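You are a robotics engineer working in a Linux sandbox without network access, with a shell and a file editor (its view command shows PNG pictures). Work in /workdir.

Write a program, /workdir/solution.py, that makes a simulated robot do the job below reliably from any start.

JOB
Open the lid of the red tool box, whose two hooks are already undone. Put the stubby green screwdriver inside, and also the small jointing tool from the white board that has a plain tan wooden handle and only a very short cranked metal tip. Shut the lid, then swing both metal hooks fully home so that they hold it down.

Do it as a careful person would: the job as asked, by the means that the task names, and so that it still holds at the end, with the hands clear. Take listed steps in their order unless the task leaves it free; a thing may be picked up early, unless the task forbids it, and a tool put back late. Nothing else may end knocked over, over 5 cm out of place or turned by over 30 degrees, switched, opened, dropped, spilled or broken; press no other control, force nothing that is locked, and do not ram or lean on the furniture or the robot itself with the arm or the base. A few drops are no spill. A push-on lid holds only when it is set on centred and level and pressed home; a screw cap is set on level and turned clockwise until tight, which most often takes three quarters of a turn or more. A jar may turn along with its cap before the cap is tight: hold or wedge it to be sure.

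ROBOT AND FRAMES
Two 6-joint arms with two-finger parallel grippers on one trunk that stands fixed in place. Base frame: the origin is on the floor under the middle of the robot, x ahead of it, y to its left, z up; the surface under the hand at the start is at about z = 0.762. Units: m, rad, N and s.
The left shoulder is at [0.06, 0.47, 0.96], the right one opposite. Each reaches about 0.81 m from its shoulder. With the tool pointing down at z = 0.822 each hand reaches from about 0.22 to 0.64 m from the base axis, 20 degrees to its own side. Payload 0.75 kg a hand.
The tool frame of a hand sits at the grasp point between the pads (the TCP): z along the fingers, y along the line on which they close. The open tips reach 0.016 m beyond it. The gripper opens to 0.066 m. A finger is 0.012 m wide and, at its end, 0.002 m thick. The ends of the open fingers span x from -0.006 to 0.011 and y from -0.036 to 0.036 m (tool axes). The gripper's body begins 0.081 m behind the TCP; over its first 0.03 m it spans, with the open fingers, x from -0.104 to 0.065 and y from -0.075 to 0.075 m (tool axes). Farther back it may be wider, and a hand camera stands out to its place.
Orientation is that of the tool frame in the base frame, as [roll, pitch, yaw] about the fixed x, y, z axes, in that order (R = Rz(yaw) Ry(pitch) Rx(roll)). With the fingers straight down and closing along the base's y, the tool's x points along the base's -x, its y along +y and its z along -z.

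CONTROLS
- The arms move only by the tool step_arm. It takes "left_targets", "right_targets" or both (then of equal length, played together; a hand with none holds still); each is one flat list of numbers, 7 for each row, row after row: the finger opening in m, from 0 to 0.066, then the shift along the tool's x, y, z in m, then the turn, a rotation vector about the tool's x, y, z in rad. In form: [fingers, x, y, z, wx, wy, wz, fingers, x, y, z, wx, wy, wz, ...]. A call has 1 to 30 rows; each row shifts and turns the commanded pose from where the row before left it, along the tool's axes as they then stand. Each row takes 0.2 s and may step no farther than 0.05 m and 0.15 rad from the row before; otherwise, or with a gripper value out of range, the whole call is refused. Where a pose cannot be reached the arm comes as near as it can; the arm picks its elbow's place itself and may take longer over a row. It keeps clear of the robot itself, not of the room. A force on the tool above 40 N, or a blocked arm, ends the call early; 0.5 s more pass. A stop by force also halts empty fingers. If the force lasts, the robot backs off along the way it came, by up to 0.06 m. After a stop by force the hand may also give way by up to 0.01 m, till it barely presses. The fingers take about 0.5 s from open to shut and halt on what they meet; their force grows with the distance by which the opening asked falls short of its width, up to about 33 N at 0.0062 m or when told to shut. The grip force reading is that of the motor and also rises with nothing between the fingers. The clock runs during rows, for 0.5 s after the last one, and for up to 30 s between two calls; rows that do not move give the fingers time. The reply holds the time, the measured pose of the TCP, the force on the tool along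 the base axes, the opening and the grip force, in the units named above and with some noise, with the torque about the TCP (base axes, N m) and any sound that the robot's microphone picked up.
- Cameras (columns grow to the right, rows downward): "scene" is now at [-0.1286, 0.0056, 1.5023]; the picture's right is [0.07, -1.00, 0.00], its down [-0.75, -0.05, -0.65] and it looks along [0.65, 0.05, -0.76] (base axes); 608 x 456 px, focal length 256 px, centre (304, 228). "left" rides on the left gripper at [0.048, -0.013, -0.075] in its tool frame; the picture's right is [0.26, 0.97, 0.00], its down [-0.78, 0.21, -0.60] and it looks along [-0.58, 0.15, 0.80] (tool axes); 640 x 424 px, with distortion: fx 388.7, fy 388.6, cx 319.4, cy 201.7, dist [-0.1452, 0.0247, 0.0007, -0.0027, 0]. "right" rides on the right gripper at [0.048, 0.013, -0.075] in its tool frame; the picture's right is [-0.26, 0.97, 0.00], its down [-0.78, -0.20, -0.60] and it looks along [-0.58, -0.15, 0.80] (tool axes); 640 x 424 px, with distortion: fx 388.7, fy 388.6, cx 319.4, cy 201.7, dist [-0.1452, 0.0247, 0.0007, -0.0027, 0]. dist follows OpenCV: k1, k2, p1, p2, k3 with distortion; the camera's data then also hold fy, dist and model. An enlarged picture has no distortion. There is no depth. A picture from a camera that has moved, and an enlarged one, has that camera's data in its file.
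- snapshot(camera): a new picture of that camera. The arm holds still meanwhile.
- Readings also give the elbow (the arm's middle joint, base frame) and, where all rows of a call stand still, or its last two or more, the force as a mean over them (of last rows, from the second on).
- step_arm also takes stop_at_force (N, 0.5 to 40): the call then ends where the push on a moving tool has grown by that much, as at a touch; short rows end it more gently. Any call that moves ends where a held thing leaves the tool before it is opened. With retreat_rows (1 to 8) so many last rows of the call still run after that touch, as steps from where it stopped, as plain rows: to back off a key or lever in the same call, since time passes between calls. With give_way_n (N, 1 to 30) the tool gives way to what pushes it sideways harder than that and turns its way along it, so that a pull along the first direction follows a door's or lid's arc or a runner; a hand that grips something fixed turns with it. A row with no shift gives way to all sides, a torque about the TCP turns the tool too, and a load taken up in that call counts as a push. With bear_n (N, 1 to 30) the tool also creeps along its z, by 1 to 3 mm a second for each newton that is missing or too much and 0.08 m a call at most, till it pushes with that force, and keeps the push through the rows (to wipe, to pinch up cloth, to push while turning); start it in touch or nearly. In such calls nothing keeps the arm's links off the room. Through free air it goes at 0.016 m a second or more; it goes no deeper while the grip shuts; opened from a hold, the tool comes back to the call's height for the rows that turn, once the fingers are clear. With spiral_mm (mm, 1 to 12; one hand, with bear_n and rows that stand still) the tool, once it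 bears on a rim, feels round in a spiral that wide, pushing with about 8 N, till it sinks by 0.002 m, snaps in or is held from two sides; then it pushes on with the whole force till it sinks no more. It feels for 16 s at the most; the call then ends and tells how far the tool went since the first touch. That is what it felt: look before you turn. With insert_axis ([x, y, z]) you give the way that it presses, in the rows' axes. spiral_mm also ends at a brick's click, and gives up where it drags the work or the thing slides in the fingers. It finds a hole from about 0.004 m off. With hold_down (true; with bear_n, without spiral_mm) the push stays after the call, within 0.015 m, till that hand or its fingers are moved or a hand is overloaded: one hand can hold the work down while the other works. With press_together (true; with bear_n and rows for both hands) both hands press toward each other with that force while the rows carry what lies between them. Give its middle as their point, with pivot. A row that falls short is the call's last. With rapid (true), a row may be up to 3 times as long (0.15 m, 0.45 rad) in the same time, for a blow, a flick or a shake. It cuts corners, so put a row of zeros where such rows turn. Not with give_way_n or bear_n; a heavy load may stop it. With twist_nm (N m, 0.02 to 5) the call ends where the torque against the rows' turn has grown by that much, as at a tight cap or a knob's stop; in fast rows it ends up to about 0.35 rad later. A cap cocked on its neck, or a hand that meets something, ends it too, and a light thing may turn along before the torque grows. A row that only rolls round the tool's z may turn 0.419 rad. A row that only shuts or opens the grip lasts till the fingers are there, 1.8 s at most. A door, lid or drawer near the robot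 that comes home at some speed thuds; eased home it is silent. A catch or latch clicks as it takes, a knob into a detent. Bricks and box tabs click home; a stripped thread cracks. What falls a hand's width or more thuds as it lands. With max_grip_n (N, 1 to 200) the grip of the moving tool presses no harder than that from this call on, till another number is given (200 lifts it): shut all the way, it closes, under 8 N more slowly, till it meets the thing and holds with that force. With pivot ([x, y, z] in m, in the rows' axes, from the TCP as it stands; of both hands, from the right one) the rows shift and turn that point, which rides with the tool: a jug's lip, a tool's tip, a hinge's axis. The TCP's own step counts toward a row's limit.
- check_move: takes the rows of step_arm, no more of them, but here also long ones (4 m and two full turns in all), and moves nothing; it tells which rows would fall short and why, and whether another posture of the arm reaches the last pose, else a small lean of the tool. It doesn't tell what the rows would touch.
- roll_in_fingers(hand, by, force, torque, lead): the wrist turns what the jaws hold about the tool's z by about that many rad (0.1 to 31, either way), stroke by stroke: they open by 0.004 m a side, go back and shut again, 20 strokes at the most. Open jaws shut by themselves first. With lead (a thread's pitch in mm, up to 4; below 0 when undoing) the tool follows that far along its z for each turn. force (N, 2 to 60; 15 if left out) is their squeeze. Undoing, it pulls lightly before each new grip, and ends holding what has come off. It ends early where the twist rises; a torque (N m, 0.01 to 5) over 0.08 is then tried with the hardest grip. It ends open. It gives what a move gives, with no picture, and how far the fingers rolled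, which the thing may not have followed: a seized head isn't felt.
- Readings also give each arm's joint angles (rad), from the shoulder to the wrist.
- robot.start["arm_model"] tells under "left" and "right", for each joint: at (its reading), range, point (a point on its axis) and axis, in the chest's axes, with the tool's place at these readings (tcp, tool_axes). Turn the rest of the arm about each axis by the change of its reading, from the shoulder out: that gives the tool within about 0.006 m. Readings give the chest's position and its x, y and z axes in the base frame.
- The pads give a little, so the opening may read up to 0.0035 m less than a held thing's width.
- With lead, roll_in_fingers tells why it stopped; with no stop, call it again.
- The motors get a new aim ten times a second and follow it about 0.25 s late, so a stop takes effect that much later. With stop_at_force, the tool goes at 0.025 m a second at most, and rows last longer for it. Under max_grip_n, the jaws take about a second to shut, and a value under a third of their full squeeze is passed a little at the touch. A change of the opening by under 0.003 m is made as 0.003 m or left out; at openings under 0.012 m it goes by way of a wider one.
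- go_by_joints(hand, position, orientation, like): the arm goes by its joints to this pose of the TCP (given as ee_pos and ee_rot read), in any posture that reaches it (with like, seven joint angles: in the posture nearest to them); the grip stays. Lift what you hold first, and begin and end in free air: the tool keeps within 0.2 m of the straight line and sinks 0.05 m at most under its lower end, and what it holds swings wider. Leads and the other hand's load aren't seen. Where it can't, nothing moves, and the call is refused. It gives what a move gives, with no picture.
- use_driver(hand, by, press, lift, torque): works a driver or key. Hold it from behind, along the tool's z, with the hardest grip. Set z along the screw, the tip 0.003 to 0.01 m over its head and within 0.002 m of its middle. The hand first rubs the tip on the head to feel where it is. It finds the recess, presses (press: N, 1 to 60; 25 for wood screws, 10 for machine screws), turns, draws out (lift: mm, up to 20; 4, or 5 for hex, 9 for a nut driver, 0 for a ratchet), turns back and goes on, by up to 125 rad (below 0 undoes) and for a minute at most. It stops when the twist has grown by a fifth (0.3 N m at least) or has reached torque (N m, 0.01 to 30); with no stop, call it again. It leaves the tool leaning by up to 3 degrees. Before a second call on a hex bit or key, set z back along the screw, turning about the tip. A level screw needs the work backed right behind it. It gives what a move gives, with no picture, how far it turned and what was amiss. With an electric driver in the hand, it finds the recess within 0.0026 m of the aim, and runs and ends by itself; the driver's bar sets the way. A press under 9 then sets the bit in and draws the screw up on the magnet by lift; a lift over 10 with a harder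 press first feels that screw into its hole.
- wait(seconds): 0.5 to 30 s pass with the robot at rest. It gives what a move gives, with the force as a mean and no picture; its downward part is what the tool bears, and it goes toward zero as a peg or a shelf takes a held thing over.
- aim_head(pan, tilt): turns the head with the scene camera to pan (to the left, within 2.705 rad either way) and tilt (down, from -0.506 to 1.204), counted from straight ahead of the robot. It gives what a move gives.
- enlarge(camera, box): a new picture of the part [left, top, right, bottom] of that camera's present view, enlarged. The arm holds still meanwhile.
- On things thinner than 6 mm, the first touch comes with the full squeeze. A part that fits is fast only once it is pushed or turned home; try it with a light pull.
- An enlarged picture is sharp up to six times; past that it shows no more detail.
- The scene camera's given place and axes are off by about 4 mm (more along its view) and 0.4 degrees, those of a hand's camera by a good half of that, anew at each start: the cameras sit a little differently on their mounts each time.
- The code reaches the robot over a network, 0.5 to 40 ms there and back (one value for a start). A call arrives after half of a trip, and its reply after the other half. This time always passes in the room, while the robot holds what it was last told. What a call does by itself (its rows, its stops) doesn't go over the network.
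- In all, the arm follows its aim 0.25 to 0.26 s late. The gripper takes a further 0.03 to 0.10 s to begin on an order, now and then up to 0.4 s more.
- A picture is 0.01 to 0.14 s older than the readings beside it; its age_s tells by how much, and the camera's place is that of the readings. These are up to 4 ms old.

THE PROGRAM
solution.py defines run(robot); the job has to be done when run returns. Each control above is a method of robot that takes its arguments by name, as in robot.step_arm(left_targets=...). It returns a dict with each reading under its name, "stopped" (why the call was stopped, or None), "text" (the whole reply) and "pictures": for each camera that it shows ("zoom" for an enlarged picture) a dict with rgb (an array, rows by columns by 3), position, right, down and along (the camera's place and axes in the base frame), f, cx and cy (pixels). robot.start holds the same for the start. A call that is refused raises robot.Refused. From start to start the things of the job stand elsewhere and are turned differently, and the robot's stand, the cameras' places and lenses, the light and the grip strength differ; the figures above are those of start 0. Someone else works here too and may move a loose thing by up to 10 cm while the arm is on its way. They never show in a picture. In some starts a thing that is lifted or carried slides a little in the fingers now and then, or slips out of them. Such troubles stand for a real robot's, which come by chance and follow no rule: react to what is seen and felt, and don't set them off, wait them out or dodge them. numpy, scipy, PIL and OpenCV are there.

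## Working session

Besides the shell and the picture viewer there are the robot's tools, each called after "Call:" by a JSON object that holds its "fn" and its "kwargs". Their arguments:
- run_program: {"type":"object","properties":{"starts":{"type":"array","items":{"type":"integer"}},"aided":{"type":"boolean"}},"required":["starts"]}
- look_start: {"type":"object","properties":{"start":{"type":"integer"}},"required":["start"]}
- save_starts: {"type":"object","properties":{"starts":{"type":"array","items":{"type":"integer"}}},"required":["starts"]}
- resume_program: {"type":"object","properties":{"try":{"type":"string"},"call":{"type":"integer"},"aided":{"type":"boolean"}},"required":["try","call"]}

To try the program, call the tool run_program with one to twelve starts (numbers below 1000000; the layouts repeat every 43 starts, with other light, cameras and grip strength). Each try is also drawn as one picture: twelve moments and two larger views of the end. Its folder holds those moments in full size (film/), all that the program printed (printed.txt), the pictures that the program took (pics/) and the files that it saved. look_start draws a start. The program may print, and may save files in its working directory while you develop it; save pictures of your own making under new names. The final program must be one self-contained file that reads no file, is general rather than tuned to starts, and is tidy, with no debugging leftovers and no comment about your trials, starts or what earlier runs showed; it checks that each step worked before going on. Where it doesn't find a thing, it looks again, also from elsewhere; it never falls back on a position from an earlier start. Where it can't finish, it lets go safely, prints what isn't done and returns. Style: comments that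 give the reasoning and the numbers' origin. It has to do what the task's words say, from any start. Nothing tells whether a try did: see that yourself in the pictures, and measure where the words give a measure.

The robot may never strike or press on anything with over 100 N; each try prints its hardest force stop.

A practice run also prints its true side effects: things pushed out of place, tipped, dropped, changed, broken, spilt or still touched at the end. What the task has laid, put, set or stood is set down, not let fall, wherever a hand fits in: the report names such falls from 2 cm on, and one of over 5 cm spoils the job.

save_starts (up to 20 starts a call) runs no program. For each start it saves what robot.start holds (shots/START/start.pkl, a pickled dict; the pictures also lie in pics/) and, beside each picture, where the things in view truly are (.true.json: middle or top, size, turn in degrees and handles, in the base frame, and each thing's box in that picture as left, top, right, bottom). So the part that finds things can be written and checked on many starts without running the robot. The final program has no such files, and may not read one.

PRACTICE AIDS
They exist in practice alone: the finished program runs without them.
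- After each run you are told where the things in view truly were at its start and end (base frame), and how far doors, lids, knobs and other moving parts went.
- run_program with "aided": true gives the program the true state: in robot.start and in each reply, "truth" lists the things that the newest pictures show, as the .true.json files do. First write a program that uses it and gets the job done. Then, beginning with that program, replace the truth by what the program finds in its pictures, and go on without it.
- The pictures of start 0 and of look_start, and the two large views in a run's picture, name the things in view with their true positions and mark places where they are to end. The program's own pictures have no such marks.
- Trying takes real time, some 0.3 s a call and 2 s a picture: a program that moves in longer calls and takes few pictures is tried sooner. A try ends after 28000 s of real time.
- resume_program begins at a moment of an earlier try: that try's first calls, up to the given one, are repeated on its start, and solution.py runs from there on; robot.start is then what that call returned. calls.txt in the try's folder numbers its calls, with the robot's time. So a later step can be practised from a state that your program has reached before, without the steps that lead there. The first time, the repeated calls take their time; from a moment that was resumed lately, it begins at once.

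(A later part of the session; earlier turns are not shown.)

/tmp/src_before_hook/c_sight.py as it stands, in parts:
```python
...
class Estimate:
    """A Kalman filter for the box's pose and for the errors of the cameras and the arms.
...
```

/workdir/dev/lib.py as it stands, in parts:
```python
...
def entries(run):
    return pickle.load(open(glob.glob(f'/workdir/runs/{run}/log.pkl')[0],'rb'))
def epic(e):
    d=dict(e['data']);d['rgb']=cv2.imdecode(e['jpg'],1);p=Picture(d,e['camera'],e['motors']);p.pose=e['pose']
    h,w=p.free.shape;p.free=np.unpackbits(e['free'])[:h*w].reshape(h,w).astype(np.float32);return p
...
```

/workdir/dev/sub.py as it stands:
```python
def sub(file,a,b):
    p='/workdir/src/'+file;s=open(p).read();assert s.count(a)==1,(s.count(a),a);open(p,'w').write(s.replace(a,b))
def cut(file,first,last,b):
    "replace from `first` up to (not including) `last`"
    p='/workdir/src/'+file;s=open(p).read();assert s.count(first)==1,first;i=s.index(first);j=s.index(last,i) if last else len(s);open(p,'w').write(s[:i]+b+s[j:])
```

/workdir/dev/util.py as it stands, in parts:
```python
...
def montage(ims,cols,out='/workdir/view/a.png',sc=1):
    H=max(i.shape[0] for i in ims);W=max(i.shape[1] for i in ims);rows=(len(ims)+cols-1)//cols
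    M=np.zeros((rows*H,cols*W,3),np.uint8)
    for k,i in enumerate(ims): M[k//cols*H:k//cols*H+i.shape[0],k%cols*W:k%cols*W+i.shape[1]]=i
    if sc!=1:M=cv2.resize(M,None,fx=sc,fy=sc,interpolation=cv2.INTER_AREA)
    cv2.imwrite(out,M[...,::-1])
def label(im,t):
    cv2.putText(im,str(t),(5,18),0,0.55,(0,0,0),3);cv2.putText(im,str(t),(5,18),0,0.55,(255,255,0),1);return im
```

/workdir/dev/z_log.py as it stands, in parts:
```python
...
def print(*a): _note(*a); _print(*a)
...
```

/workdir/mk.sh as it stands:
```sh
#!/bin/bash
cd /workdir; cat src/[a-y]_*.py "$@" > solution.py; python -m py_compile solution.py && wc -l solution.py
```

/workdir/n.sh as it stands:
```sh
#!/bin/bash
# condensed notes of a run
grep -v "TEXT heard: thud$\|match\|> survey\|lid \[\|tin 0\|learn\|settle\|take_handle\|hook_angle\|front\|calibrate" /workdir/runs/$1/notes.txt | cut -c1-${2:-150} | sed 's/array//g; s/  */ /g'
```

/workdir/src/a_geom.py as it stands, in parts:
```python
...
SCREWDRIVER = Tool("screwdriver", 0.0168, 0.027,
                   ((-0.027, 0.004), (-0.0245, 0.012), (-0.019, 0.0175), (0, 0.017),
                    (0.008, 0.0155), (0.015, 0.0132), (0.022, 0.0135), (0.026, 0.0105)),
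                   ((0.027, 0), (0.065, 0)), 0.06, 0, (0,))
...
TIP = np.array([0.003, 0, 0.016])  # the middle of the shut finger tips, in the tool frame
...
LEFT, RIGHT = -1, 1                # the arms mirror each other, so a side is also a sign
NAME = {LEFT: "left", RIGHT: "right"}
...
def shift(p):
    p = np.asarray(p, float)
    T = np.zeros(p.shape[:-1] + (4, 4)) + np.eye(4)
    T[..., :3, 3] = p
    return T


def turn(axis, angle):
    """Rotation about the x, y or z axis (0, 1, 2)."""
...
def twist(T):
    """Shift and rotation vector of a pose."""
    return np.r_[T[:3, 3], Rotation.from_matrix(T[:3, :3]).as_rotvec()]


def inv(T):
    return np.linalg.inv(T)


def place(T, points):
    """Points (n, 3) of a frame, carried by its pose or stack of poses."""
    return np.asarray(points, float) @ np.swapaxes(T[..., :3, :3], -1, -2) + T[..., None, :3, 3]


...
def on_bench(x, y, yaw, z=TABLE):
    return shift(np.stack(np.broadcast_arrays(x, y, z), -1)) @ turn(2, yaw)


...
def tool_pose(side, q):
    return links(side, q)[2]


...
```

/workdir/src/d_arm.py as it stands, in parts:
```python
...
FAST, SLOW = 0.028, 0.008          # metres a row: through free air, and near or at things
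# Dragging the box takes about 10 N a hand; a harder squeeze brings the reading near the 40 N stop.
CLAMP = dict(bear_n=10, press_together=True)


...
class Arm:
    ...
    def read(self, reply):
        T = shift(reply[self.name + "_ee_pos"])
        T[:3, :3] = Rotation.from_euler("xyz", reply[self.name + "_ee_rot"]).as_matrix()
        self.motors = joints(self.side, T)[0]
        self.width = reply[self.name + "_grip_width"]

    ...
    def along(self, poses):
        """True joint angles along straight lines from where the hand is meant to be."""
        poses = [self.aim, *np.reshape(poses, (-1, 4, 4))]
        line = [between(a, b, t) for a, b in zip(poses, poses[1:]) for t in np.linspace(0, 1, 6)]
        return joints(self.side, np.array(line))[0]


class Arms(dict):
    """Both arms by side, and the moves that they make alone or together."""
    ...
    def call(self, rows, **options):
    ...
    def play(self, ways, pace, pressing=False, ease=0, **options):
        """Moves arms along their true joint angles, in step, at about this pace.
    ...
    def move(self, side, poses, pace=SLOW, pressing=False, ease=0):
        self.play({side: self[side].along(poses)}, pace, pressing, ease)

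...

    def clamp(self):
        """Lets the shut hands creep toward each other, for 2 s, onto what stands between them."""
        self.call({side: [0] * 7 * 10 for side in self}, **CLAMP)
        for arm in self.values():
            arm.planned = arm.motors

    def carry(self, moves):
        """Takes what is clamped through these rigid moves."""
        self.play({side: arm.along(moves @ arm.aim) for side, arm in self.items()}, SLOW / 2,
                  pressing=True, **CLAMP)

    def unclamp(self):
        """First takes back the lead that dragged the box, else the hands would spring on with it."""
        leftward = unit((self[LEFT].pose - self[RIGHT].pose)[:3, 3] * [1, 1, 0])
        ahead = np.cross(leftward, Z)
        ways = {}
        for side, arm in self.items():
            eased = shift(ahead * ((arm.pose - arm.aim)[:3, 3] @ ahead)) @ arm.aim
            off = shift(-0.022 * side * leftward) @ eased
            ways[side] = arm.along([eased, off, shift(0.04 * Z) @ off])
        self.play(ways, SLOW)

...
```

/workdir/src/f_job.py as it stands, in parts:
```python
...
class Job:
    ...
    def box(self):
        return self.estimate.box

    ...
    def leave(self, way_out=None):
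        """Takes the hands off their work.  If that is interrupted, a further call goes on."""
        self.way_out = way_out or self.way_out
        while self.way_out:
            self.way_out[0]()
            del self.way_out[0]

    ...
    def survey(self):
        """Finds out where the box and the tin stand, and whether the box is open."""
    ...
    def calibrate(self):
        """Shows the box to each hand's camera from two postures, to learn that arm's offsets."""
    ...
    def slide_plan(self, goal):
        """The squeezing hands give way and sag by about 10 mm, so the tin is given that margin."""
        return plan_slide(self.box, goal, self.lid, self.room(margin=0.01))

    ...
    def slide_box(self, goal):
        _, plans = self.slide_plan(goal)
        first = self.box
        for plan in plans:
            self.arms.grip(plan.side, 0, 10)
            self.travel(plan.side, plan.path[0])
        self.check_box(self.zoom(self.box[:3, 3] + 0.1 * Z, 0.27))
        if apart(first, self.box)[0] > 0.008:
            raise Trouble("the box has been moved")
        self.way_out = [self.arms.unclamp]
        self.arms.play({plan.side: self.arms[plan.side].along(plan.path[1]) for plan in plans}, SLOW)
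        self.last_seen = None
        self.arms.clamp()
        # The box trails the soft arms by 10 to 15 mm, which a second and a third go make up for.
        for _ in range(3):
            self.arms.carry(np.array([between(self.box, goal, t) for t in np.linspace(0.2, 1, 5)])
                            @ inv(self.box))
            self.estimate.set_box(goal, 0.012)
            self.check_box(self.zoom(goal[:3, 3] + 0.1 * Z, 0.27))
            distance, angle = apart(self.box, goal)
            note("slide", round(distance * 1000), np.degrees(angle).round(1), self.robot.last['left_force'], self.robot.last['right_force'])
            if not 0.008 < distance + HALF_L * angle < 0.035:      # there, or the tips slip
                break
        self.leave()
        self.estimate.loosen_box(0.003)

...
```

Call:
{"fn": "run_program", "kwargs": {"starts": [133,135,139,150,152,154], "aided": true}}

```text
start 133: the program ran to its end; ended at 400 s after 173 calls; force stops 1, the hardest at 40 N; side effects: none; picture: runs/022_start133/film.png
truly, at the start (base frame, m): tool box lid middle [0.388, -0.139, 0.915], turned to -0.0 degrees (shut 0.0, open 105.0); stubby screwdriver middle [0.38, 0.21, 0.939], turned -90.0 degrees; tool box middle [0.388, -0.139, 0.822], turned 69.0 degrees; short jointer middle [0.674, -0.433, 0.792], turned 67.0 degrees; left tool box hook middle [0.433, -0.31, 0.869], turned to 50.3 degrees (shut 0.0, open 80.0); lid middle [0.38, 0.21, 0.921], turned -90.0 degrees; emulsion tin middle [0.38, 0.21, 0.84], turned -90.0 degrees; tan rag middle [0.563, -0.214, 0.765], its own corners [[0.588, -0.122, 0.769], [0.509, -0.244, 0.763], [0.59, -0.302, 0.767], [0.51, -0.182, 0.763]], 62% lying open
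truly, at the end (base frame, m): tool box lid middle [0.418, -0.144, 0.915], turned to -0.0 degrees (shut 0.0, open 105.0); tool box middle [0.417, -0.144, 0.822], turned 86.0 degrees; right tool box hook middle [0.531, -0.034, 0.889], turned to 0.0 degrees (shut 0.0, open 80.0); left tool box hook middle [0.512, -0.271, 0.889], turned to 0.0 degrees (shut 0.0, open 80.0); lid middle [0.38, 0.21, 0.921], turned -90.0 degrees
truly, parts that move: tool box lid turns from 0 (shut) to 105 (open) degrees: -0 at the start, -0 to 105 on the way, -0 at the end; left tool box hook turns from 0 (shut) to 80 (open) degrees: 50.3 at the start, -0 to 51.8 on the way, 0 at the end; right tool box hook turns from 0 (shut) to 80 (open) degrees: 50.3 at the start, -0 to 51.9 on the way, 0 at the end
Trying again, as stopped in row 3 (left hand): the force on the tool passed its limit at 40 N (the readings are from after the stop); the commanded pose is now the measured one.
Both tools are in the box; the lid is shut and both hooks are home.

start 135: the program ran to its end; ended at 455 s after 182 calls; force stops 2, the hardest at 40 N; side effects: none; picture: runs/022_start135/film.png
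truly, at the start (base frame, m): tool box lid middle [0.415, -0.211, 0.915], turned to -0.0 degrees (shut 0.0, open 105.0); stubby screwdriver middle [0.43, 0.16, 0.939], turned -90.0 degrees; tool box middle [0.415, -0.211, 0.822], turned 127.0 degrees; short jointer middle [0.724, -0.483, 0.792], turned 67.0 degrees; lid middle [0.43, 0.16, 0.921], turned -90.0 degrees
truly, at the end (base frame, m): tool box lid middle [0.374, -0.233, 0.915], turned to -0.0 degrees (shut 0.0, open 105.0); tool box middle [0.374, -0.233, 0.822], turned 106.0 degrees; right tool box hook middle [0.442, -0.09, 0.889], turned to 0.0 degrees (shut 0.0, open 80.0); left tool box hook middle [0.507, -0.319, 0.889], turned to 0.1 degrees (shut 0.0, open 80.0)
truly, parts that move: tool box lid turns from 0 (shut) to 105 (open) degrees: -0 at the start, -0 to 105 on the way, -0 at the end; left tool box hook turns from 0 (shut) to 80 (open) degrees: 50.2 at the start, -0 to 51.4 on the way, 0.1 at the end; right tool box hook turns from 0 (shut) to 80 (open) degrees: 50.4 at the start, -0 to 51.7 on the way, 0 at the end; safety drawer slides from 0 (shut) to 330 (open) mm: 0 at the start, 0 to 0 on the way, 0 at the end; fixings drawer slides from 0 (shut) to 330 (open) mm: 0 at the start, 0 to 0 on the way, 0 at the end
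Trying again, as stopped in row 3 (left hand): the force on the tool passed its limit at 40 N (the readings are from after the stop); the commanded pose is now the measured one.
Trying again, as stopped in row 8 (left hand): the force on the tool passed its limit at 40 N (the readings are from after the stop); the commanded pose is now the measured one.
Both tools are in the box; the lid is shut and both hooks are home.

start 139: the program ran to its end; ended at 394 s after 168 calls; force stops 0; side effects: none; picture: runs/022_start139/film.png
truly, at the start (base frame, m): tool box lid middle [0.376, 0.058, 0.915], turned to -0.0 degrees (shut 0.0, open 105.0); stubby screwdriver middle [0.38, 0.36, 0.939], turned -90.0 degrees; tool box middle [0.376, 0.058, 0.822], turned 51.0 degrees; short jointer middle [0.674, -0.283, 0.792], turned 67.0 degrees; lid middle [0.38, 0.36, 0.921], turned -90.0 degrees; emulsion tin middle [0.38, 0.36, 0.84], turned -90.0 degrees
truly, at the end (base frame, m): tool box lid middle [0.359, 0.032, 0.915], turned to -0.0 degrees (shut 0.0, open 105.0); tool box middle [0.358, 0.032, 0.822], turned 77.0 degrees; right tool box hook middle [0.486, 0.125, 0.889], turned to 0.0 degrees (shut 0.0, open 80.0); left tool box hook middle [0.434, -0.107, 0.889], turned to 0.0 degrees (shut 0.0, open 80.0); lid middle [0.38, 0.36, 0.921], turned -90.0 degrees; emulsion tin middle [0.38, 0.36, 0.84], turned -90.0 degrees
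truly, parts that move: tool box lid turns from 0 (shut) to 105 (open) degrees: -0 at the start, -0 to 105 on the way, -0 at the end; right tool box hook turns from 0 (shut) to 80 (open) degrees: 50.3 at the start, -0 to 51.9 on the way, 0 at the end; left tool box hook turns from 0 (shut) to 80 (open) degrees: 50.8 at the start, -0 to 51.9 on the way, 0 at the end; safety drawer slides from 0 (shut) to 330 (open) mm: 0 at the start, 0 to 0 on the way, 0 at the end
Both tools are in the box; the lid is shut and both hooks are home.

start 150: the program ran to its end; ended at 626 s after 157 calls; force stops 9, the hardest at 40 N; side effects: tool box was pushed out of place; picture: runs/022_start150/film.png
truly, at the start (base frame, m): tool box lid middle [0.412, -0.232, 0.915], turned to -0.0 degrees (shut 0.0, open 105.0); stubby screwdriver middle [0.38, 0.11, 0.939], turned -90.0 degrees; tool box middle [0.412, -0.232, 0.822], turned 69.0 degrees; short jointer middle [0.674, -0.533, 0.792], turned 67.0 degrees; lid middle [0.38, 0.11, 0.921], turned -90.0 degrees; tan rag middle [0.563, -0.314, 0.765], its own corners [[0.588, -0.222, 0.769], [0.509, -0.344, 0.763], [0.59, -0.402, 0.767], [0.51, -0.282, 0.763]], 62% lying open; plasterboard offcut middle [0.635, 0.628, 0.768], turned -90.0 degrees; plywood spot board middle [0.36, 0.76, 0.773], turned -90.0 degrees
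truly, at the end (base frame, m): tool box lid middle [0.47, -0.233, 0.915], turned to -0.0 degrees (shut 0.0, open 105.0); stubby screwdriver middle [0.38, 0.11, 0.939], turned -90.0 degrees; tool box middle [0.47, -0.233, 0.822], turned 80.0 degrees; short jointer middle [0.674, -0.533, 0.792], turned 67.0 degrees; plywood spot board middle [0.36, 0.76, 0.773], turned -90.0 degrees
truly, parts that move: tool box lid turns from 0 (shut) to 105 (open) degrees: -0 at the start, -0 to -0 on the way, -0 at the end
Trying again, as stopped in row 10 (left hand): the force on the tool passed its limit at 40 N (the readings are from after the stop); the commanded pose is now the measured one.
Trying again, as stopped in row 7 (left hand): the force on the tool passed its limit at 40 N (the readings are from after the stop); the commanded pose is now the measured one.
Trying again, as stopped in row 7 (left hand): the force on the tool passed its limit at 40 N (the readings are from after the stop); the commanded pose is now the measured one.
Trying again, as stopped in row 5 (left hand): the force on the tool passed its limit at 40 N (the readings are from after the stop); the commanded pose is now the measured one.
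Trying again, as stopped in row 5 (left hand): the force on the tool passed its limit at 40 N (the readings are from after the stop); the commanded pose is now the measured one.
Trying again, as stopped in row 6 (left hand): the force on the tool passed its limit at 40 N (the readings are from after the stop); the commanded pose is now the measured one.
Trying again, as stopped in row 6 (left hand): the force on the tool passed its limit at 40 N (the readings are from after the stop); the commanded pose is now the measured one.
Trying again, as stopped in row 6 (left hand): the force on the tool passed its limit at 40 N (the readings are from after the stop); the commanded pose is now the measured one.
Trying again, as stopped in row 6 (left hand): the force on the tool passed its limit at 40 N (the readings are from after the stop); the commanded pose is now the measured one.
Not done: put the screwdriver in the box, put the jointer in the box, shut the lid, swing the hooks home

start 152: the program ran to its end; ended at 458 s after 190 calls; force stops 0; side effects: none; picture: runs/022_start152/film.png
truly, at the start (base frame, m): tool box lid middle [0.366, -0.136, 0.915], turned to -0.0 degrees (shut 0.0, open 105.0); stubby screwdriver middle [0.38, 0.21, 0.939], turned -90.0 degrees; tool box middle [0.366, -0.136, 0.822], turned 69.0 degrees; short jointer middle [0.674, -0.433, 0.792], turned 67.0 degrees; right tool box hook middle [0.515, -0.041, 0.869], turned to 50.3 degrees (shut 0.0, open 80.0); left tool box hook middle [0.411, -0.307, 0.869], turned to 50.3 degrees (shut 0.0, open 80.0); lid middle [0.38, 0.21, 0.921], turned -90.0 degrees; emulsion tin middle [0.38, 0.21, 0.84], turned -90.0 degrees; tan rag middle [0.563, -0.214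, 0.765], its own corners [[0.588, -0.122, 0.769], [0.509, -0.244, 0.763], [0.59, -0.302, 0.767], [0.51, -0.182, 0.763]], 62% lying open
truly, at the end (base frame, m): tool box lid middle [0.343, -0.125, 0.915], turned to -0.0 degrees (shut 0.0, open 105.0); tool box middle [0.342, -0.125, 0.822], turned 73.0 degrees; right tool box hook middle [0.477, -0.042, 0.889], turned to 0.0 degrees (shut 0.0, open 80.0); left tool box hook middle [0.407, -0.269, 0.889], turned to 0.0 degrees (shut 0.0, open 80.0); lid middle [0.38, 0.21, 0.921], turned -90.0 degrees
truly, parts that move: tool box lid turns from 0 (shut) to 105 (open) degrees: -0 at the start, -0 to 105 on the way, -0 at the end; right tool box hook turns from 0 (shut) to 80 (open) degrees: 50.3 at the start, -0 to 52 on the way, 0 at the end; left tool box hook turns from 0 (shut) to 80 (open) degrees: 50.3 at the start, -0 to 52 on the way, 0 at the end
Trying again, as stopped in row 9 (left hand): the arm was blocked (hand on something outside); the commanded pose is now the measured one.
Trying again, as stopped in row 5 (left hand): the arm was blocked (hand on something outside); the commanded pose is now the measured one.
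Both tools are in the box; the lid is shut and both hooks are home.

start 154: the program ran to its end; ended at 444 s after 187 calls; force stops 0; side effects: none; picture: runs/022_start154/film.png
truly, at the start (base frame, m): tool box lid middle [0.445, -0.15, 0.915], turned to -0.0 degrees (shut 0.0, open 105.0); stubby screwdriver middle [0.38, 0.21, 0.939], turned -90.0 degrees; tool box middle [0.445, -0.15, 0.822], turned 80.0 degrees; short jointer middle [0.674, -0.433, 0.792], turned 67.0 degrees; lid middle [0.38, 0.21, 0.921], turned -90.0 degrees; emulsion tin middle [0.38, 0.21, 0.84], turned -90.0 degrees
truly, at the end (base frame, m): tool box lid middle [0.457, -0.137, 0.915], turned to -0.0 degrees (shut 0.0, open 105.0); tool box middle [0.457, -0.137, 0.822], turned 90.0 degrees; right tool box hook middle [0.561, -0.018, 0.889], turned to 0.0 degrees (shut 0.0, open 80.0); left tool box hook middle [0.561, -0.256, 0.889], turned to 0.0 degrees (shut 0.0, open 80.0); lid middle [0.38, 0.21, 0.921], turned -90.0 degrees
truly, parts that move: tool box lid turns from 0 (shut) to 105 (open) degrees: -0 at the start, -0 to 105 on the way, -0 at the end; right tool box hook turns from 0 (shut) to 80 (open) degrees: 50.1 at the start, -0 to 51.6 on the way, 0 at the end; left tool box hook turns from 0 (shut) to 80 (open) degrees: 50.1 at the start, -0 to 52 on the way, 0 at the end; safety drawer slides from 0 (shut) to 330 (open) mm: 0 at the start, 0 to 0 on the way, 0 at the end
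Trying again, as stopped in row 5 (right hand): the held thing left the tool; the commanded pose is now the measured one.
Both tools are in the box; the lid is shut and both hooks are home.
```

```bash
cd /workdir; for s in 133 135 139 150 152 154; do echo "== $s"; ./n.sh 022_start$s 110 | grep "slide\|room.*\[.*\]\|STOP\|force\|truth tool box" | grep -v "Trying\|False" | tr '\n' ';' | sed 's/TEXT heard://g; s/the force on the tool passed its limit at 40 N (the readings are from[a-z ]*//g; s/stopped in //g'; echo; done | cut -c1-1900
```

```text
== 133
[30] room 5 2 [-16. -14. 12.];[30] > slide_box;[39] truth tool box [0.389, -0.139, 0.822] -> [0.412, -0.14, 0.822] 83.0;[39] force 32;[40] slide 43 2.4 [24.6, 20.2, 5.5] [-12.3, -23.9, 4.1];[41] truth tool box [0.412, -0.14, 0.822] -> [0.42, -0.141, 0.822] 86.0;[41] STOPPED row 3 (left hand): the force on the tool passed its limit at 40 N (the readings are fr;[87] force 30;[166] force 31;
== 135
[29] room 5 -2 [-37. 19. -12.];[29] > slide_box;[36] truth tool box [0.415, -0.211, 0.822] -> [0.406, -0.22, 0.822] 121.0;[36] force 32;[37] truth tool box [0.406, -0.22, 0.822] -> [0.385, -0.227, 0.822] 111.0;[37] force 35;[38] truth tool box [0.385, -0.227, 0.822] -> [0.367, -0.225, 0.822] 104.0;[38] force 33;[39] slide 9 10.5 [1.2, 1.9, -7.7] [20.7, -25.7, -5.1];[75] force 35;[76] force 34;[77] force 31;[149] force 35;[156] > slide_box;[164] STOPPED row 3 (left hand): the force on the tool passed its limit at 40 N (the readings are f;[169] > slide_box;[176] force 35;[177] truth tool box [0.365, -0.23, 0.822] -> [0.374, -0.233, 0.822] 106.0;[177] STOPPED row 8 (left hand): the force on the tool passed its limit at 40 N (the readings are f;
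== 139
[31] room 5 1 [ 4. -26. 24.];[31] > slide_box;[38] force 31;[39] truth tool box [0.379, 0.062, 0.822] -> [0.371, 0.066, 0.822] 59.0;[39] force 32;[40] truth tool box [0.371, 0.066, 0.822] -> [0.357, 0.047, 0.822] 73.0;[41] slide 13 1.6 [24.0, 13.6, -3.1] [-19.8, -18.8, 3.7];[42] truth tool box [0.357, 0.047, 0.822] -> [0.361, 0.035, 0.822] 75.0;[43] slide 1 0.6 [-9.9, 27.1, -0.4] [-19.2, -15.7, 3.7];[44] truth tool box [0.361, 0.035, 0.822] -> [0.359, 0.029, 0.822] 77.0;
== 150
[29] room 5 1 [-5. 3. 25.];[29] > slide_box;[38] force 37;[39] truth tool box [0.417, -0.234, 0.822] -> [0.455, -0.231, 0.822] 79.0;[39] STOPPED row 10 (left hand): the force on the tool passed its limit at 40 N (the readings are f;[47] room 5 1 [-46. -6. 15.];[47] > slide_box;[55] truth tool box [0.455, -0.231, 0.822] -> [0.462, -0.233, 0.822] 79.0;[55] STOPPED row 7 (left hand): the force on the tool passed its limit at 40 N (the readings are fr;[61] room 5 1 [-53. -6. 15.];[61] > slide_box;[68] STOPPED row 7 (left hand): the force on the tool passed its limit at 40 N (the readings are fr;[73] room 5 1 [-59. -6. 15.];[73] > slide_box;[80] STOPPED row 5 (left hand): the force on the tool passed its limit at 40 N (the readings are fr;[85] room 5 1 [-62. -4. 14.];[85] > slide_box;[94] STOPPED row 5 (left hand): the force on the tool passed its limit at 40 N (the readings are fr;[101] room 5 1 [-62. -4. 14.];[101] > slide_box;[110] STOPPED row 6 (left hand): the force on the tool passed its limit at 40 N (the readings are f;[117] room 5 1 [-62. -5. 14.];[117] > slide_box;[125] STOPPED row 6 (left hand): the force on the tool passed its limit at 40 N (the readings are f;[131] room 5 1 [-62. -5. 14.];[131] > slide_box;[139] STOPPED row 6 (left hand): the force on the tool passed its limit at 40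 N (the readings are f;[145] room 5 1 [-62. -5. 14.];[145] > slide_box;[153] STOPPED row 6 (left hand): the force on the tool passed its limit at 40 N (the readings are f;
== 152
[30] room 5 2 [-29. -12. 6.];[30] > slide_box;[39] truth tool box [0.37, -0.136, 0.822] -> [0.359, -0.131, 0.822] 71.0;[40] slide 25 2.9 [27.8, 8.3, 4.8] [-6.1, -22.0, -5.8];[41] STOPPED row 9 (left hand): the arm was blocked (hand on something outside); the commanded pose;[47] room 5 2 [-16. -13. 2.];[47] > slide_box;[55] force 31;[57] slide 18 1.4 [27.9, 2.4, 1.7] [10.1, -17.1, -9.7];[58] truth tool box [0.352, -0.129, 0.822] -> [0.346, -0.13, 0.822] 72.0;[58] force 35;[59] slide 12 2.0 [33.1, 10.4, 1.6] [11.3, -14.5, -13.2];[60] STOPPED row 5 (left hand): the arm was blocked (hand on something outside); the commanded pose;[159] force 33;[183] force 33;
== 154
[41] room 5 2 [-29. 16. 6.];[41] > slide_box;[51] truth tool box [0.449, -0.151, 0.822] -> [0.461, -0.133, 0.822] 91.0;[52] slide 40 5.2 [15.5, 5.0, 5.1] [-11.8, -20.8, 5.6];[108] STOPPED row 5 (right hand): the held thing left the tool; the commanded pose is now the measu;
```

```bash
cd /workdir/dev; sed -n '36,42p' ../runs/022_start133/calls.txt | cut -c1-250; ls ../runs/022_start133/ ; cat > s1.py <<'EOF'
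from lib import *
ims=[]
for run,calls in (('022_start133',(36,35,34,40)),('022_start152',(36,35,34,40,57,59)),('022_start154',(47,46,48,52))):
    for e in entries(run):
        if e['call'] in calls and e['what'].startswith('slide'):
            t=e['truth']['tool box'];B=on_bench(*t['centre'][:2],np.radians(t['yaw']-90))
            print(run,e['call'],'lid',e['truth']['tool box lid']['now'],'z',t['centre'][2],[( (place(inv(B)@e['hands'][s][0],[TIP])[0]*1000).round(),(inv(B)@e['hands'][s][0])[:3,2].round(2)) for s in NAME])
            if len(ims)<4 and e['call'] in(40,59,52): ims.append(label(epic(e).rgb.copy(),run+' %d'%e['call']))
montage(ims,2)
EOF
python s1.py | sed 's/array//g; s/  */ /g'; cat util.py | grep -A8 "def montage"
```

```text
36 111.6 s enlarge
37 113.5 s step_arm
38 116.0 s step_arm
39 120.5 s step_arm
40 120.6 s enlarge
41 121.7 s step_arm
42 123.8 s step_arm
calls.txt
film
film.png
log.pkl
notes.txt
pics
printed.txt
solution.py
022_start133 36 lid -0.0 z 0.822 [(([-60., 223., 187.]), ([-0. , -0.34, -0.94])), (([ 65., -219., 146.]), ([ 0. , 0.95, -0.3 ]))]
022_start133 40 lid -0.0 z 0.822 [(([-56., 207., 137.]), ([ 0.03, -0.31, -0.95])), (([ 20., -201., 108.]), ([ 0.09, 0.95, -0.31]))]
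022_start152 36 lid -0.0 z 0.822 [(([-27., 220., 185.]), ([-0.01, -0.34, -0.94])), (([ 65., -224., 141.]), ([ 0.01, 0.95, -0.31]))]
022_start152 40 lid -0.0 z 0.822 [(([-30., 201., 141.]), ([ 0.06, -0.31, -0.95])), (([ 68., -201., 105.]), ([ 0.01, 0.95, -0.31]))]
022_start152 57 lid -0.0 z 0.822 [(([ 10., 200., 137.]), ([-0.07, -0.42, -0.9 ])), (([ 66., -201., 105.]), ([ 0.02, 0.95, -0.3 ]))]
022_start152 59 lid -0.0 z 0.822 [(([ 9., 201., 137.]), ([-0.04, -0.43, -0.9 ])), (([ 63., -201., 109.]), ([-0.02, 0.95, -0.31]))]
022_start154 48 lid -0.0 z 0.822 [(([-23., 222., 186.]), ([ 0.17, -0.29, -0.94])), (([ 66., -222., 143.]), ([ 0.01, 0.95, -0.31]))]
022_start154 52 lid -0.0 z 0.822 [(([-28., 200., 141.]), ([ 0.16, -0.29, -0.94])), (([ 17., -204., 109.]), ([ 0.15, 0.94, -0.31]))]
def montage(ims,cols,out='/workdir/view/a.png',sc=1):
    H=max(i.shape[0] for i in ims);W=max(i.shape[1] for i in ims);rows=(len(ims)+cols-1)//cols
    M=np.zeros((rows*H,cols*W,3),np.uint8)
    for k,i in enumerate(ims): M[k//cols*H:k//cols*H+i.shape[0],k%cols*W:k%cols*W+i.shape[1]]=i
    if sc!=1:M=cv2.resize(M,None,fx=sc,fy=sc,interpolation=cv2.INTER_AREA)
    cv2.imwrite(out,M[...,::-1])
def label(im,t):
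    cv2.putText(im,str(t),(5,18),0,0.55,(0,0,0),3);cv2.putText(im,str(t),(5,18),0,0.55,(255,255,0),1);return im
```

```bash
cd /workdir/dev; cat z_exp.py; sed -n '28,45p' ../runs/022_start133/notes.txt | cut -c1-120 >/dev/null; grep "^\[3[0-9]\]\|^\[4[0-2]\]" ../runs/022_start133/notes.txt | cut -c1-170; sed -n '30,43p' ../runs/022_start133/calls.txt | tr '\n' ';'; ls ../runs/022_start133/film
```

```text
np.set_printoptions(precision=1, suppress=True, linewidth=160)
note = lambda *a: None
def run(robot):
    robot.start['pictures'] = {n: robot.snapshot(camera=n)['pictures'][n] for n in ('left', 'right')}
    est = Estimate(); arms = Arms(robot, est)
    def tell(w, r):
        b = [t for t in r.get('truth', []) if t['name'] == 'tool box']; l = [t for t in r.get('truth', []) if t['name'] == 'tool box lid']
        print(w, *[np.array(r[h + k]) * (1000 if 'pos' in k else 1) for h in ('left', 'right') for k in ('_ee_pos', '_force')], b and (b[0]['centre'], b[0]['yaw'], b[0].get('tilt')), l and l[0]['now'], r.get('stopped') or '')
    tell('start', robot.start); print([t for t in robot.start['truth'] if t['name'] == 'tool box'])
    for s, a in arms.items(): print(a.pose[:3, :3].T * 10, np.linalg.norm(links(s, a.q)[1][:3, 3] - shoulder(s)))
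    def rows(move, n):
        out = {}
        for s, a in arms.items():
            T = tool_pose(s, a.motors); m = move(s) if callable(move) else move
            out[NAME[s] + '_targets'] = [float(v) for _ in range(n) for v in [0, *twist(inv(T) @ m @ T) / n]]
        return out
    def go(w, move, n, **k):
        r = robot.step_arm(**rows(move, n), **k)
        for a in arms.values(): a.read(r)
        tell(w, r); return r
    for i in range(9):
        if go('x-', shift([-0.005, 0, 0]), 2, bear_n=10, press_together=True)['stopped']: break
    for i in range(5): go('out', lambda s: shift([0, -s * 0.004, 0]), 2)
[30] tin 0.8295846 [0.376 0.21 ] 0.22199999999999986
[30] room 5 2 [-16. -14.  12.]
[30] > slide_box
[36]   learn 0 True [  0.9  382.     0.22] box [ 0.39  -0.139] -21.0 (array([2.2, 0.1]), 'lid', -0.0)
[39]   truth tool box [0.389, -0.139, 0.822] -> [0.412, -0.14, 0.822] 83.0
[39] force 32
[40]   learn 0 True [  0.91 309.     3.7 ] box [ 0.413 -0.141] -6.8 (array([ 1.1, -1.2]), 'lid', -0.0)
[40] slide 43 2.4 [24.6, 20.2, 5.5] [-12.3, -23.9, 4.1]
[41]   truth tool box [0.412, -0.14, 0.822] -> [0.42, -0.141, 0.822] 86.0
[41] STOPPED stopped in row 3 (left hand): the force on the tool passed its limit at 40 N (the readings are from after the stop); the commanded pose is now the measured o
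[41] Trying again, as stopped in row 3 (left hand): the force on the tool passed its limit at 40 N (the readings are from after the stop); the commanded pose is now the m
[42] > survey
30 60.0 s enlarge;31 94.5 s step_arm;32 98.5 s step_arm;33 102.3 s step_arm;34 107.0 s step_arm;35 111.6 s step_arm;36 111.6 s enlarge;37 113.5 s step_arm;38 116.0 s step_arm;39 120.5 s step_arm;40 120.6 s enlarge;41 121.7 s step_arm;42 123.8 s step_arm;43 128.4 s step_arm;00_0s.png
01_24s.png
02_41s.png
03_60s.png
04_112s.png
05_136s.png
06_165s.png
07_200s.png
08_237s.png
09_289s.png
10_342s.png
11_400s.png
```

View /workdir/view/a.png

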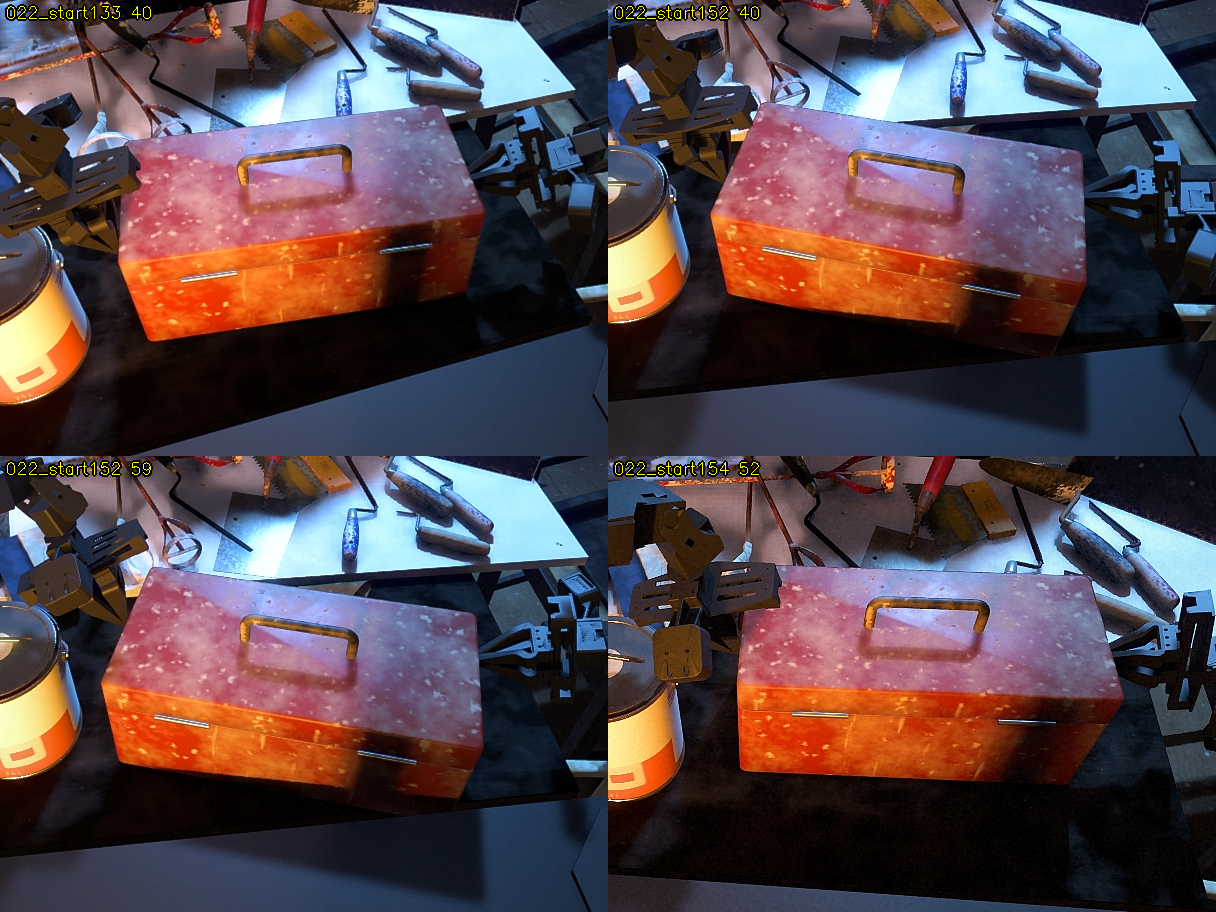

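```bash
cd /workdir/dev; cat > z_exp.py <<'EOF'


np.set_printoptions(precision=1, suppress=True, linewidth=200)
note = lambda *a: None
def run(robot):
    robot.start['pictures'] = {n: robot.snapshot(camera=n)['pictures'][n] for n in ('left', 'right')}
    est = Estimate(); arms = Arms(robot, est); P0 = {s: a.pose for s, a in arms.items()}
    def tell(w, r):
        tr = robot.snapshot(camera='scene')['truth']
        b = [t for t in tr if t['name'] == 'tool box'][0]
        s = ' '.join('%s d%s F%s T%s' % (NAME[s][0], (a.pose - P0[s])[:3, 3] * 1000, np.array(r[NAME[s] + '_force']), np.array(r[NAME[s] + '_torque'])) for s, a in arms.items() if s in SHOW)
        print(w, ' '.join(s.split()), b['centre'], b['yaw'], (r.get('stopped') or '')[:40])
    SHOW = (LEFT, RIGHT)
    tell('start', robot.start)
    def rows(move, n):
        out = {}
        for s, a in arms.items():
            T = tool_pose(s, a.motors); m = move(s) if callable(move) else move
            if m is not None: out[NAME[s] + '_targets'] = [float(v) for _ in range(n) for v in [0, *twist(inv(T) @ m @ T) / n]] + [0.] * 14
        return out
    def go(w, move, n, **k):
        r = robot.step_arm(**rows(move, n), **k)
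        for a in arms.values(): a.read(r)
        tell(w, r); return r
    for i in range(8):
        if go('L x-', lambda s: shift([-0.006, 0, 0]) if s == LEFT else None, 2)['stopped']: break
    SHOW = (LEFT,)
    go('out', lambda s: shift([0, -s * 0.02, 0]), 3)
    for i in range(2): go('free x+', lambda s: shift([0.015, 0, 0]) if s == LEFT else None, 3)
    for i in range(2): go('free x-', lambda s: shift([-0.015, 0, 0]) if s == LEFT else None, 3)
    SHOW = (RIGHT,)
    for i in range(9): go('R y+', lambda s: shift([0, 0.005 if i else 0.012, 0]) if s == RIGHT else shift([0, 0.003, 0.003]), 2)
EOF
cd ..; ./mk.sh dev/z_exp.py
```

```text
2030 solution.py
```

Call:
{"fn": "resume_program", "kwargs": {"try": "022_start133", "call": 38, "aided": true}}

```text
start 133: the program ran to its end; ended at 147 s after 47 calls; force stops 0; side effects: tool box is still touched; picture: runs/023_start133/film.png
truly, at the start (base frame, m): tool box lid middle [0.388, -0.139, 0.915], turned to -0.0 degrees (shut 0.0, open 105.0); stubby screwdriver middle [0.38, 0.21, 0.939], turned -90.0 degrees; tool box middle [0.388, -0.139, 0.822], turned 69.0 degrees; short jointer middle [0.674, -0.433, 0.792], turned 67.0 degrees; left tool box hook middle [0.433, -0.31, 0.869], turned to 50.3 degrees (shut 0.0, open 80.0); lid middle [0.38, 0.21, 0.921], turned -90.0 degrees; emulsion tin middle [0.38, 0.21, 0.84], turned -90.0 degrees; tan rag middle [0.563, -0.214, 0.765], its own corners [[0.588, -0.122, 0.769], [0.509, -0.244, 0.763], [0.59, -0.302, 0.767], [0.51, -0.182, 0.763]], 62% lying open
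truly, at the end (base frame, m): tool box lid middle [0.381, -0.108, 0.915], turned to -0.0 degrees (shut 0.0, open 105.0); stubby screwdriver middle [0.38, 0.21, 0.939], turned -90.0 degrees; tool box middle [0.381, -0.108, 0.822], turned 76.0 degrees; short jointer middle [0.674, -0.433, 0.792], turned 67.0 degrees; left tool box hook middle [0.449, -0.271, 0.869], turned to 50.7 degrees (shut 0.0, open 80.0); lid middle [0.38, 0.21, 0.921], turned -90.0 degrees; emulsion tin middle [0.38, 0.21, 0.84], turned -90.0 degrees; filling spatula middle [0.646, 0.217, 0.788], turned 113.0 degrees; flat jointer middle [0.772, -0.294, 0.793], turned 6.0 degrees; bucket trowel middle [0.772, -0.154, 0.816], turned 161.0 degrees; filler paddle middle [0.834, 0.061, 0.809], turned -160.0 degrees; pointing jointer middle [0.781, -0.472, 0.792], turned 31.0 degrees; corner trowel middle [0.703, 0.295, 0.808], turned 9.0 degrees; mortar paddle middle [0.811, 0.091, 0.804], turned -176.0 degrees
truly, parts that move: tool box lid turns from 0 (shut) to 105 (open) degrees: -0 at the start, -0 to -0 on the way, -0 at the end; left tool box hook turns from 0 (shut) to 80 (open) degrees: 50.3 at the start, 50.3 to 50.7 on the way, 50.7 at the end; fixings drawer slides from 0 (shut) to 330 (open) mm: 0 at the start, 0 to 0 on the way, 0 at the end; right tool box hook turns from 0 (shut) to 80 (open) degrees: 50.3 at the start, 50.3 to 50.7 on the way, 50.7 at the end
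start l d[0. 0. 0.] F[-4.2 14.7 4.3] T[-0.2 -0. -0.1] r d[0. 0. 0.] F[ 0.5 -13.4 -2.8] T[ 0.1 -0. 0.1] [0.389, -0.139, 0.822] 69.0 
L x- l d[ 0.4 0.5 -1.8] F[15.5 -0.6 8.6] T[ 0.2 0.5 -0.3] r d[-0.2 0.1 -0.1] F[ -2.5 -12.2 -1. ] T[ 0. -0. 0.1] [0.389, -0.139, 0.822] 69.0 
L x- l d[-3. 2.1 -5.5] F[20.2 -1.9 7.5] T[ 0.1 0.5 -0.2] r d[-0.8 1. -0.6] F[ -2.7 -10.3 -0.7] T[-0.1 0. 0.1] [0.388, -0.139, 0.822] 69.0 
L x- l d[-9. 3. -7.4] F[16.7 1.2 4.8] T[-0.1 0.6 -0.2] r d[-1.1 1.6 -0.3] F[-1.3 -9.1 -1.9] T[-0. 0. 0.1] [0.386, -0.138, 0.822] 70.0 
L x- l d[-14.5 3.6 -8.7] F[20. -1.5 4.3] T[-0. 0.6 -0.3] r d[-1.2 1.8 -0.3] F[-2.3 -9. -2.3] T[-0.1 0. 0.1] [0.385, -0.138, 0.822] 71.0 
L x- l d[-19.6 4.2 -9.3] F[19.9 -1.7 4.2] T[ 0.1 0.5 -0.1] r d[-1.3 1.9 -0.3] F[-2. -8.4 -2. ] T[-0.1 -0. 0.1] [0.382, -0.138, 0.822] 71.0 
L x- l d[-24.8 4.1 -9.2] F[19.2 -1. 5. ] T[-0. 0.5 0. ] r d[-1.3 1.9 -0.3] F[-2.2 -8.3 -1.1] T[-0. -0. 0.1] [0.38, -0.138, 0.822] 72.0 
L x- l d[-32. 4.6 -9.7] F[18.9 -0.2 4.3] T[ 0. 0.5 -0. ] r d[-1.3 1.9 -0.3] F[-2.5 -9.5 -1.7] T[-0.1 -0. 0.1] [0.377, -0.138, 0.822] 73.0 
L x- l d[-37.9 4.8 -9.9] F[20.2 -1. 3.5] T[ 0.1 0.4 -0.1] r d[-1.3 1.9 -0.3] F[-2.2 -8.6 -0.3] T[-0.1 0. 0.1] [0.374, -0.138, 0.822] 74.0 
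out l d[-56.7 10.4 -15.3] F[ 13.3 -12.2 -1.1] T[ 0.3 0.3 -0.1] [0.372, -0.139, 0.822] 75.0 
free x+ l d[-42. 10.3 -1.3] F[-12.8 10.2 -1.4] T[-0.2 -0.3 0.1] [0.372, -0.139, 0.822] 75.0 
free x+ l d[-26.2 9.7 -0.8] F[-13.1 10.6 -2. ] T[-0.3 -0.2 0.2] [0.372, -0.139, 0.822] 75.0 
free x- l d[-39. 10.9 -14.8] F[ 13.5 -11.7 -1.9] T[ 0.2 0.3 -0.2] [0.372, -0.139, 0.822] 75.0 
free x- l d[-54.1 11.2 -14.7] F[ 12.6 -11.8 -1.3] T[ 0.3 0.2 -0.2] [0.372, -0.139, 0.822] 75.0 
R y+ r d[-2.1 -1.5 1.9] F[ 4.6 -3.4 -2.5] T[ 0.3 -0.1 0.2] [0.372, -0.139, 0.822] 75.0 
R y+ r d[0.1 0.2 1.3] F[ 4.2 -8.2 -0.9] T[ 0.3 -0.1 0.3] [0.372, -0.139, 0.822] 75.0 
R y+ r d[-0.7 4.4 0.6] F[ 3.9 -8.5 -3.9] T[ 0.3 -0.1 0.2] [0.373, -0.136, 0.822] 75.0 
R y+ r d[-1. 9.6 0.3] F[ 4.7 -10.2 -4.8] T[ 0.3 -0.1 0.3] [0.375, -0.131, 0.822] 75.0 
R y+ r d[-0.5 14.8 0.2] F[ 2.5 -10.2 -2. ] T[ 0.3 -0.1 0.3] [0.376, -0.126, 0.822] 76.0 
R y+ r d[-0.6 18.8 -0.3] F[ 3.9 -8.8 -5.6] T[ 0.3 -0.1 0.3] [0.377, -0.123, 0.822] 76.0 
R y+ r d[-1.6 24.6 -1.1] F[ 4.8 -8.8 -6.1] T[ 0.3 -0.1 0.3] [0.378, -0.118, 0.822] 76.0 
R y+ r d[-1.4 30. -1.2] F[ 4.4 -9.4 -8.2] T[ 0.3 -0.1 0.2] [0.38, -0.113, 0.822] 76.0 
R y+ r d[-1. 34.9 -1.3] F[ 4.2 -9.4 -5.5] T[ 0.3 -0.1 0.3] [0.381, -0.108, 0.822] 76.0
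```

```bash
cd /workdir/dev; cat > e1.py <<'EOF'
from sub import *
sub('d_arm.py','''# Dragging the box takes about 10 N a hand; a harder squeeze brings the reading near the 40 N stop.
CLAMP = dict(bear_n=10, press_together=True)
''','')
cut('d_arm.py','    def clamp(','    def unclamp(','''    def clamp(self):
        """Lets the shut hands creep toward each other, for 2 s, onto what stands between them.

        Dragging the box takes about 5 N a hand, so 10 N hold it by friction.
        """
        leads = {side: arm.planned - arm.motors for side, arm in self.items()}
        self.call({side: [0] * 7 * 10 for side in self}, bear_n=10, press_together=True)
        for arm in self.values():
            arm.planned = arm.motors

    def carry(self, moves):
        """Takes what is clamped through these rigid moves.

        The hands keep their distance: in motion the joints' friction would swamp the force.
        """
        self.play({side: arm.along(moves @ arm.aim) for side, arm in self.items()}, SLOW / 2,
                  pressing=True)

'''.replace("        leads = {side: arm.planned - arm.motors for side, arm in self.items()}\n",""))
sub('f_job.py','''        self.arms.clamp()
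        # The box trails the soft arms by 10 to 15 mm, which a second and a third go make up for.
        for _ in range(3):
''','''        for _ in range(3):                 # further goes make up for what the box has trailed
            self.arms.clamp()
            note("clamped", self.robot.last['left_force'], self.robot.last['right_force'], [(place(inv(self.box) @ a.pose, [TIP])[0] * 1000).round() for a in self.arms.values()])
''')
sub('f_job.py','''self.robot.last['left_force'], self.robot.last['right_force'])
            if not 0.008''','''self.robot.last['left_force'], self.robot.last['right_force'], [(place(inv(self.box) @ a.pose, [TIP])[0] * 1000).round() for a in self.arms.values()])
            if not 0.008''')
EOF
python e1.py; cat > z_slide.py <<'EOF'

GOALS = {(407, 34): (0, 0, 6), (415, -211): (-40, 0, -12), (412, -232): (-20, 0, 24), (445, -150): (-20, 20, 6), (388, -139): (0, 0, 12), (376, 58): (0, -20, 24), (366, -136): (-20, 0, 6), (446, -123): (-60, 0, 0)}
def _run(robot):
    job = Job(robot)
    job.survey(); job.calibrate(); job.survey()
    job.places[SCREWDRIVER] = shift([*job.tin, 0.939]) @ turn(2, -np.pi / 2) @ shift([-0.0215, 0, 0.0005])
    dx, dy, da = GOALS[min(GOALS, key=lambda k: np.linalg.norm(k - job.box[:2, 3] * 1000))]
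    for goal in (shift([dx / 1000, dy / 1000, 0]) @ job.home @ turn(2, np.radians(da)), job.home):
        m = job.slide_plan(goal)[0]; note('merit', round(m * 1000), (twist(inv(job.box) @ goal)[[0, 1, 5]] * [1000, 1000, 57.3]).round())
        if m < -0.5: continue
        try: job.slide_box(goal)
        except Trouble as t: note('trouble', t)
        job.leave(); job.survey()
        note('RESULT', (twist(inv(goal) @ job.box)[[0, 1, 5]] * [1000, 1000, 57.3]).round())
EOF
cd ..; ./mk.sh dev/z_log.py dev/z_slide.py
cat > sl.sh <<'EOF'
for d in /workdir/runs/$1_*; do echo "== $(basename $d) $(head -c 0 $d/printed.txt)"; grep "merit\|clamped\|\] slide\|RESULT\|STOP\|Error\|truth [^t]" $d/notes.txt | sed 's/array//g; s/\.\([], ]\)/\1/g; s/  */ /g; s/[()]//g; s/\.[0-9]\([],]\)/\1/g; s/,//g; s/\[ /[/g' | cut -c1-120; done
EOF
chmod +x sl.sh
```

```text
2069 solution.py
```

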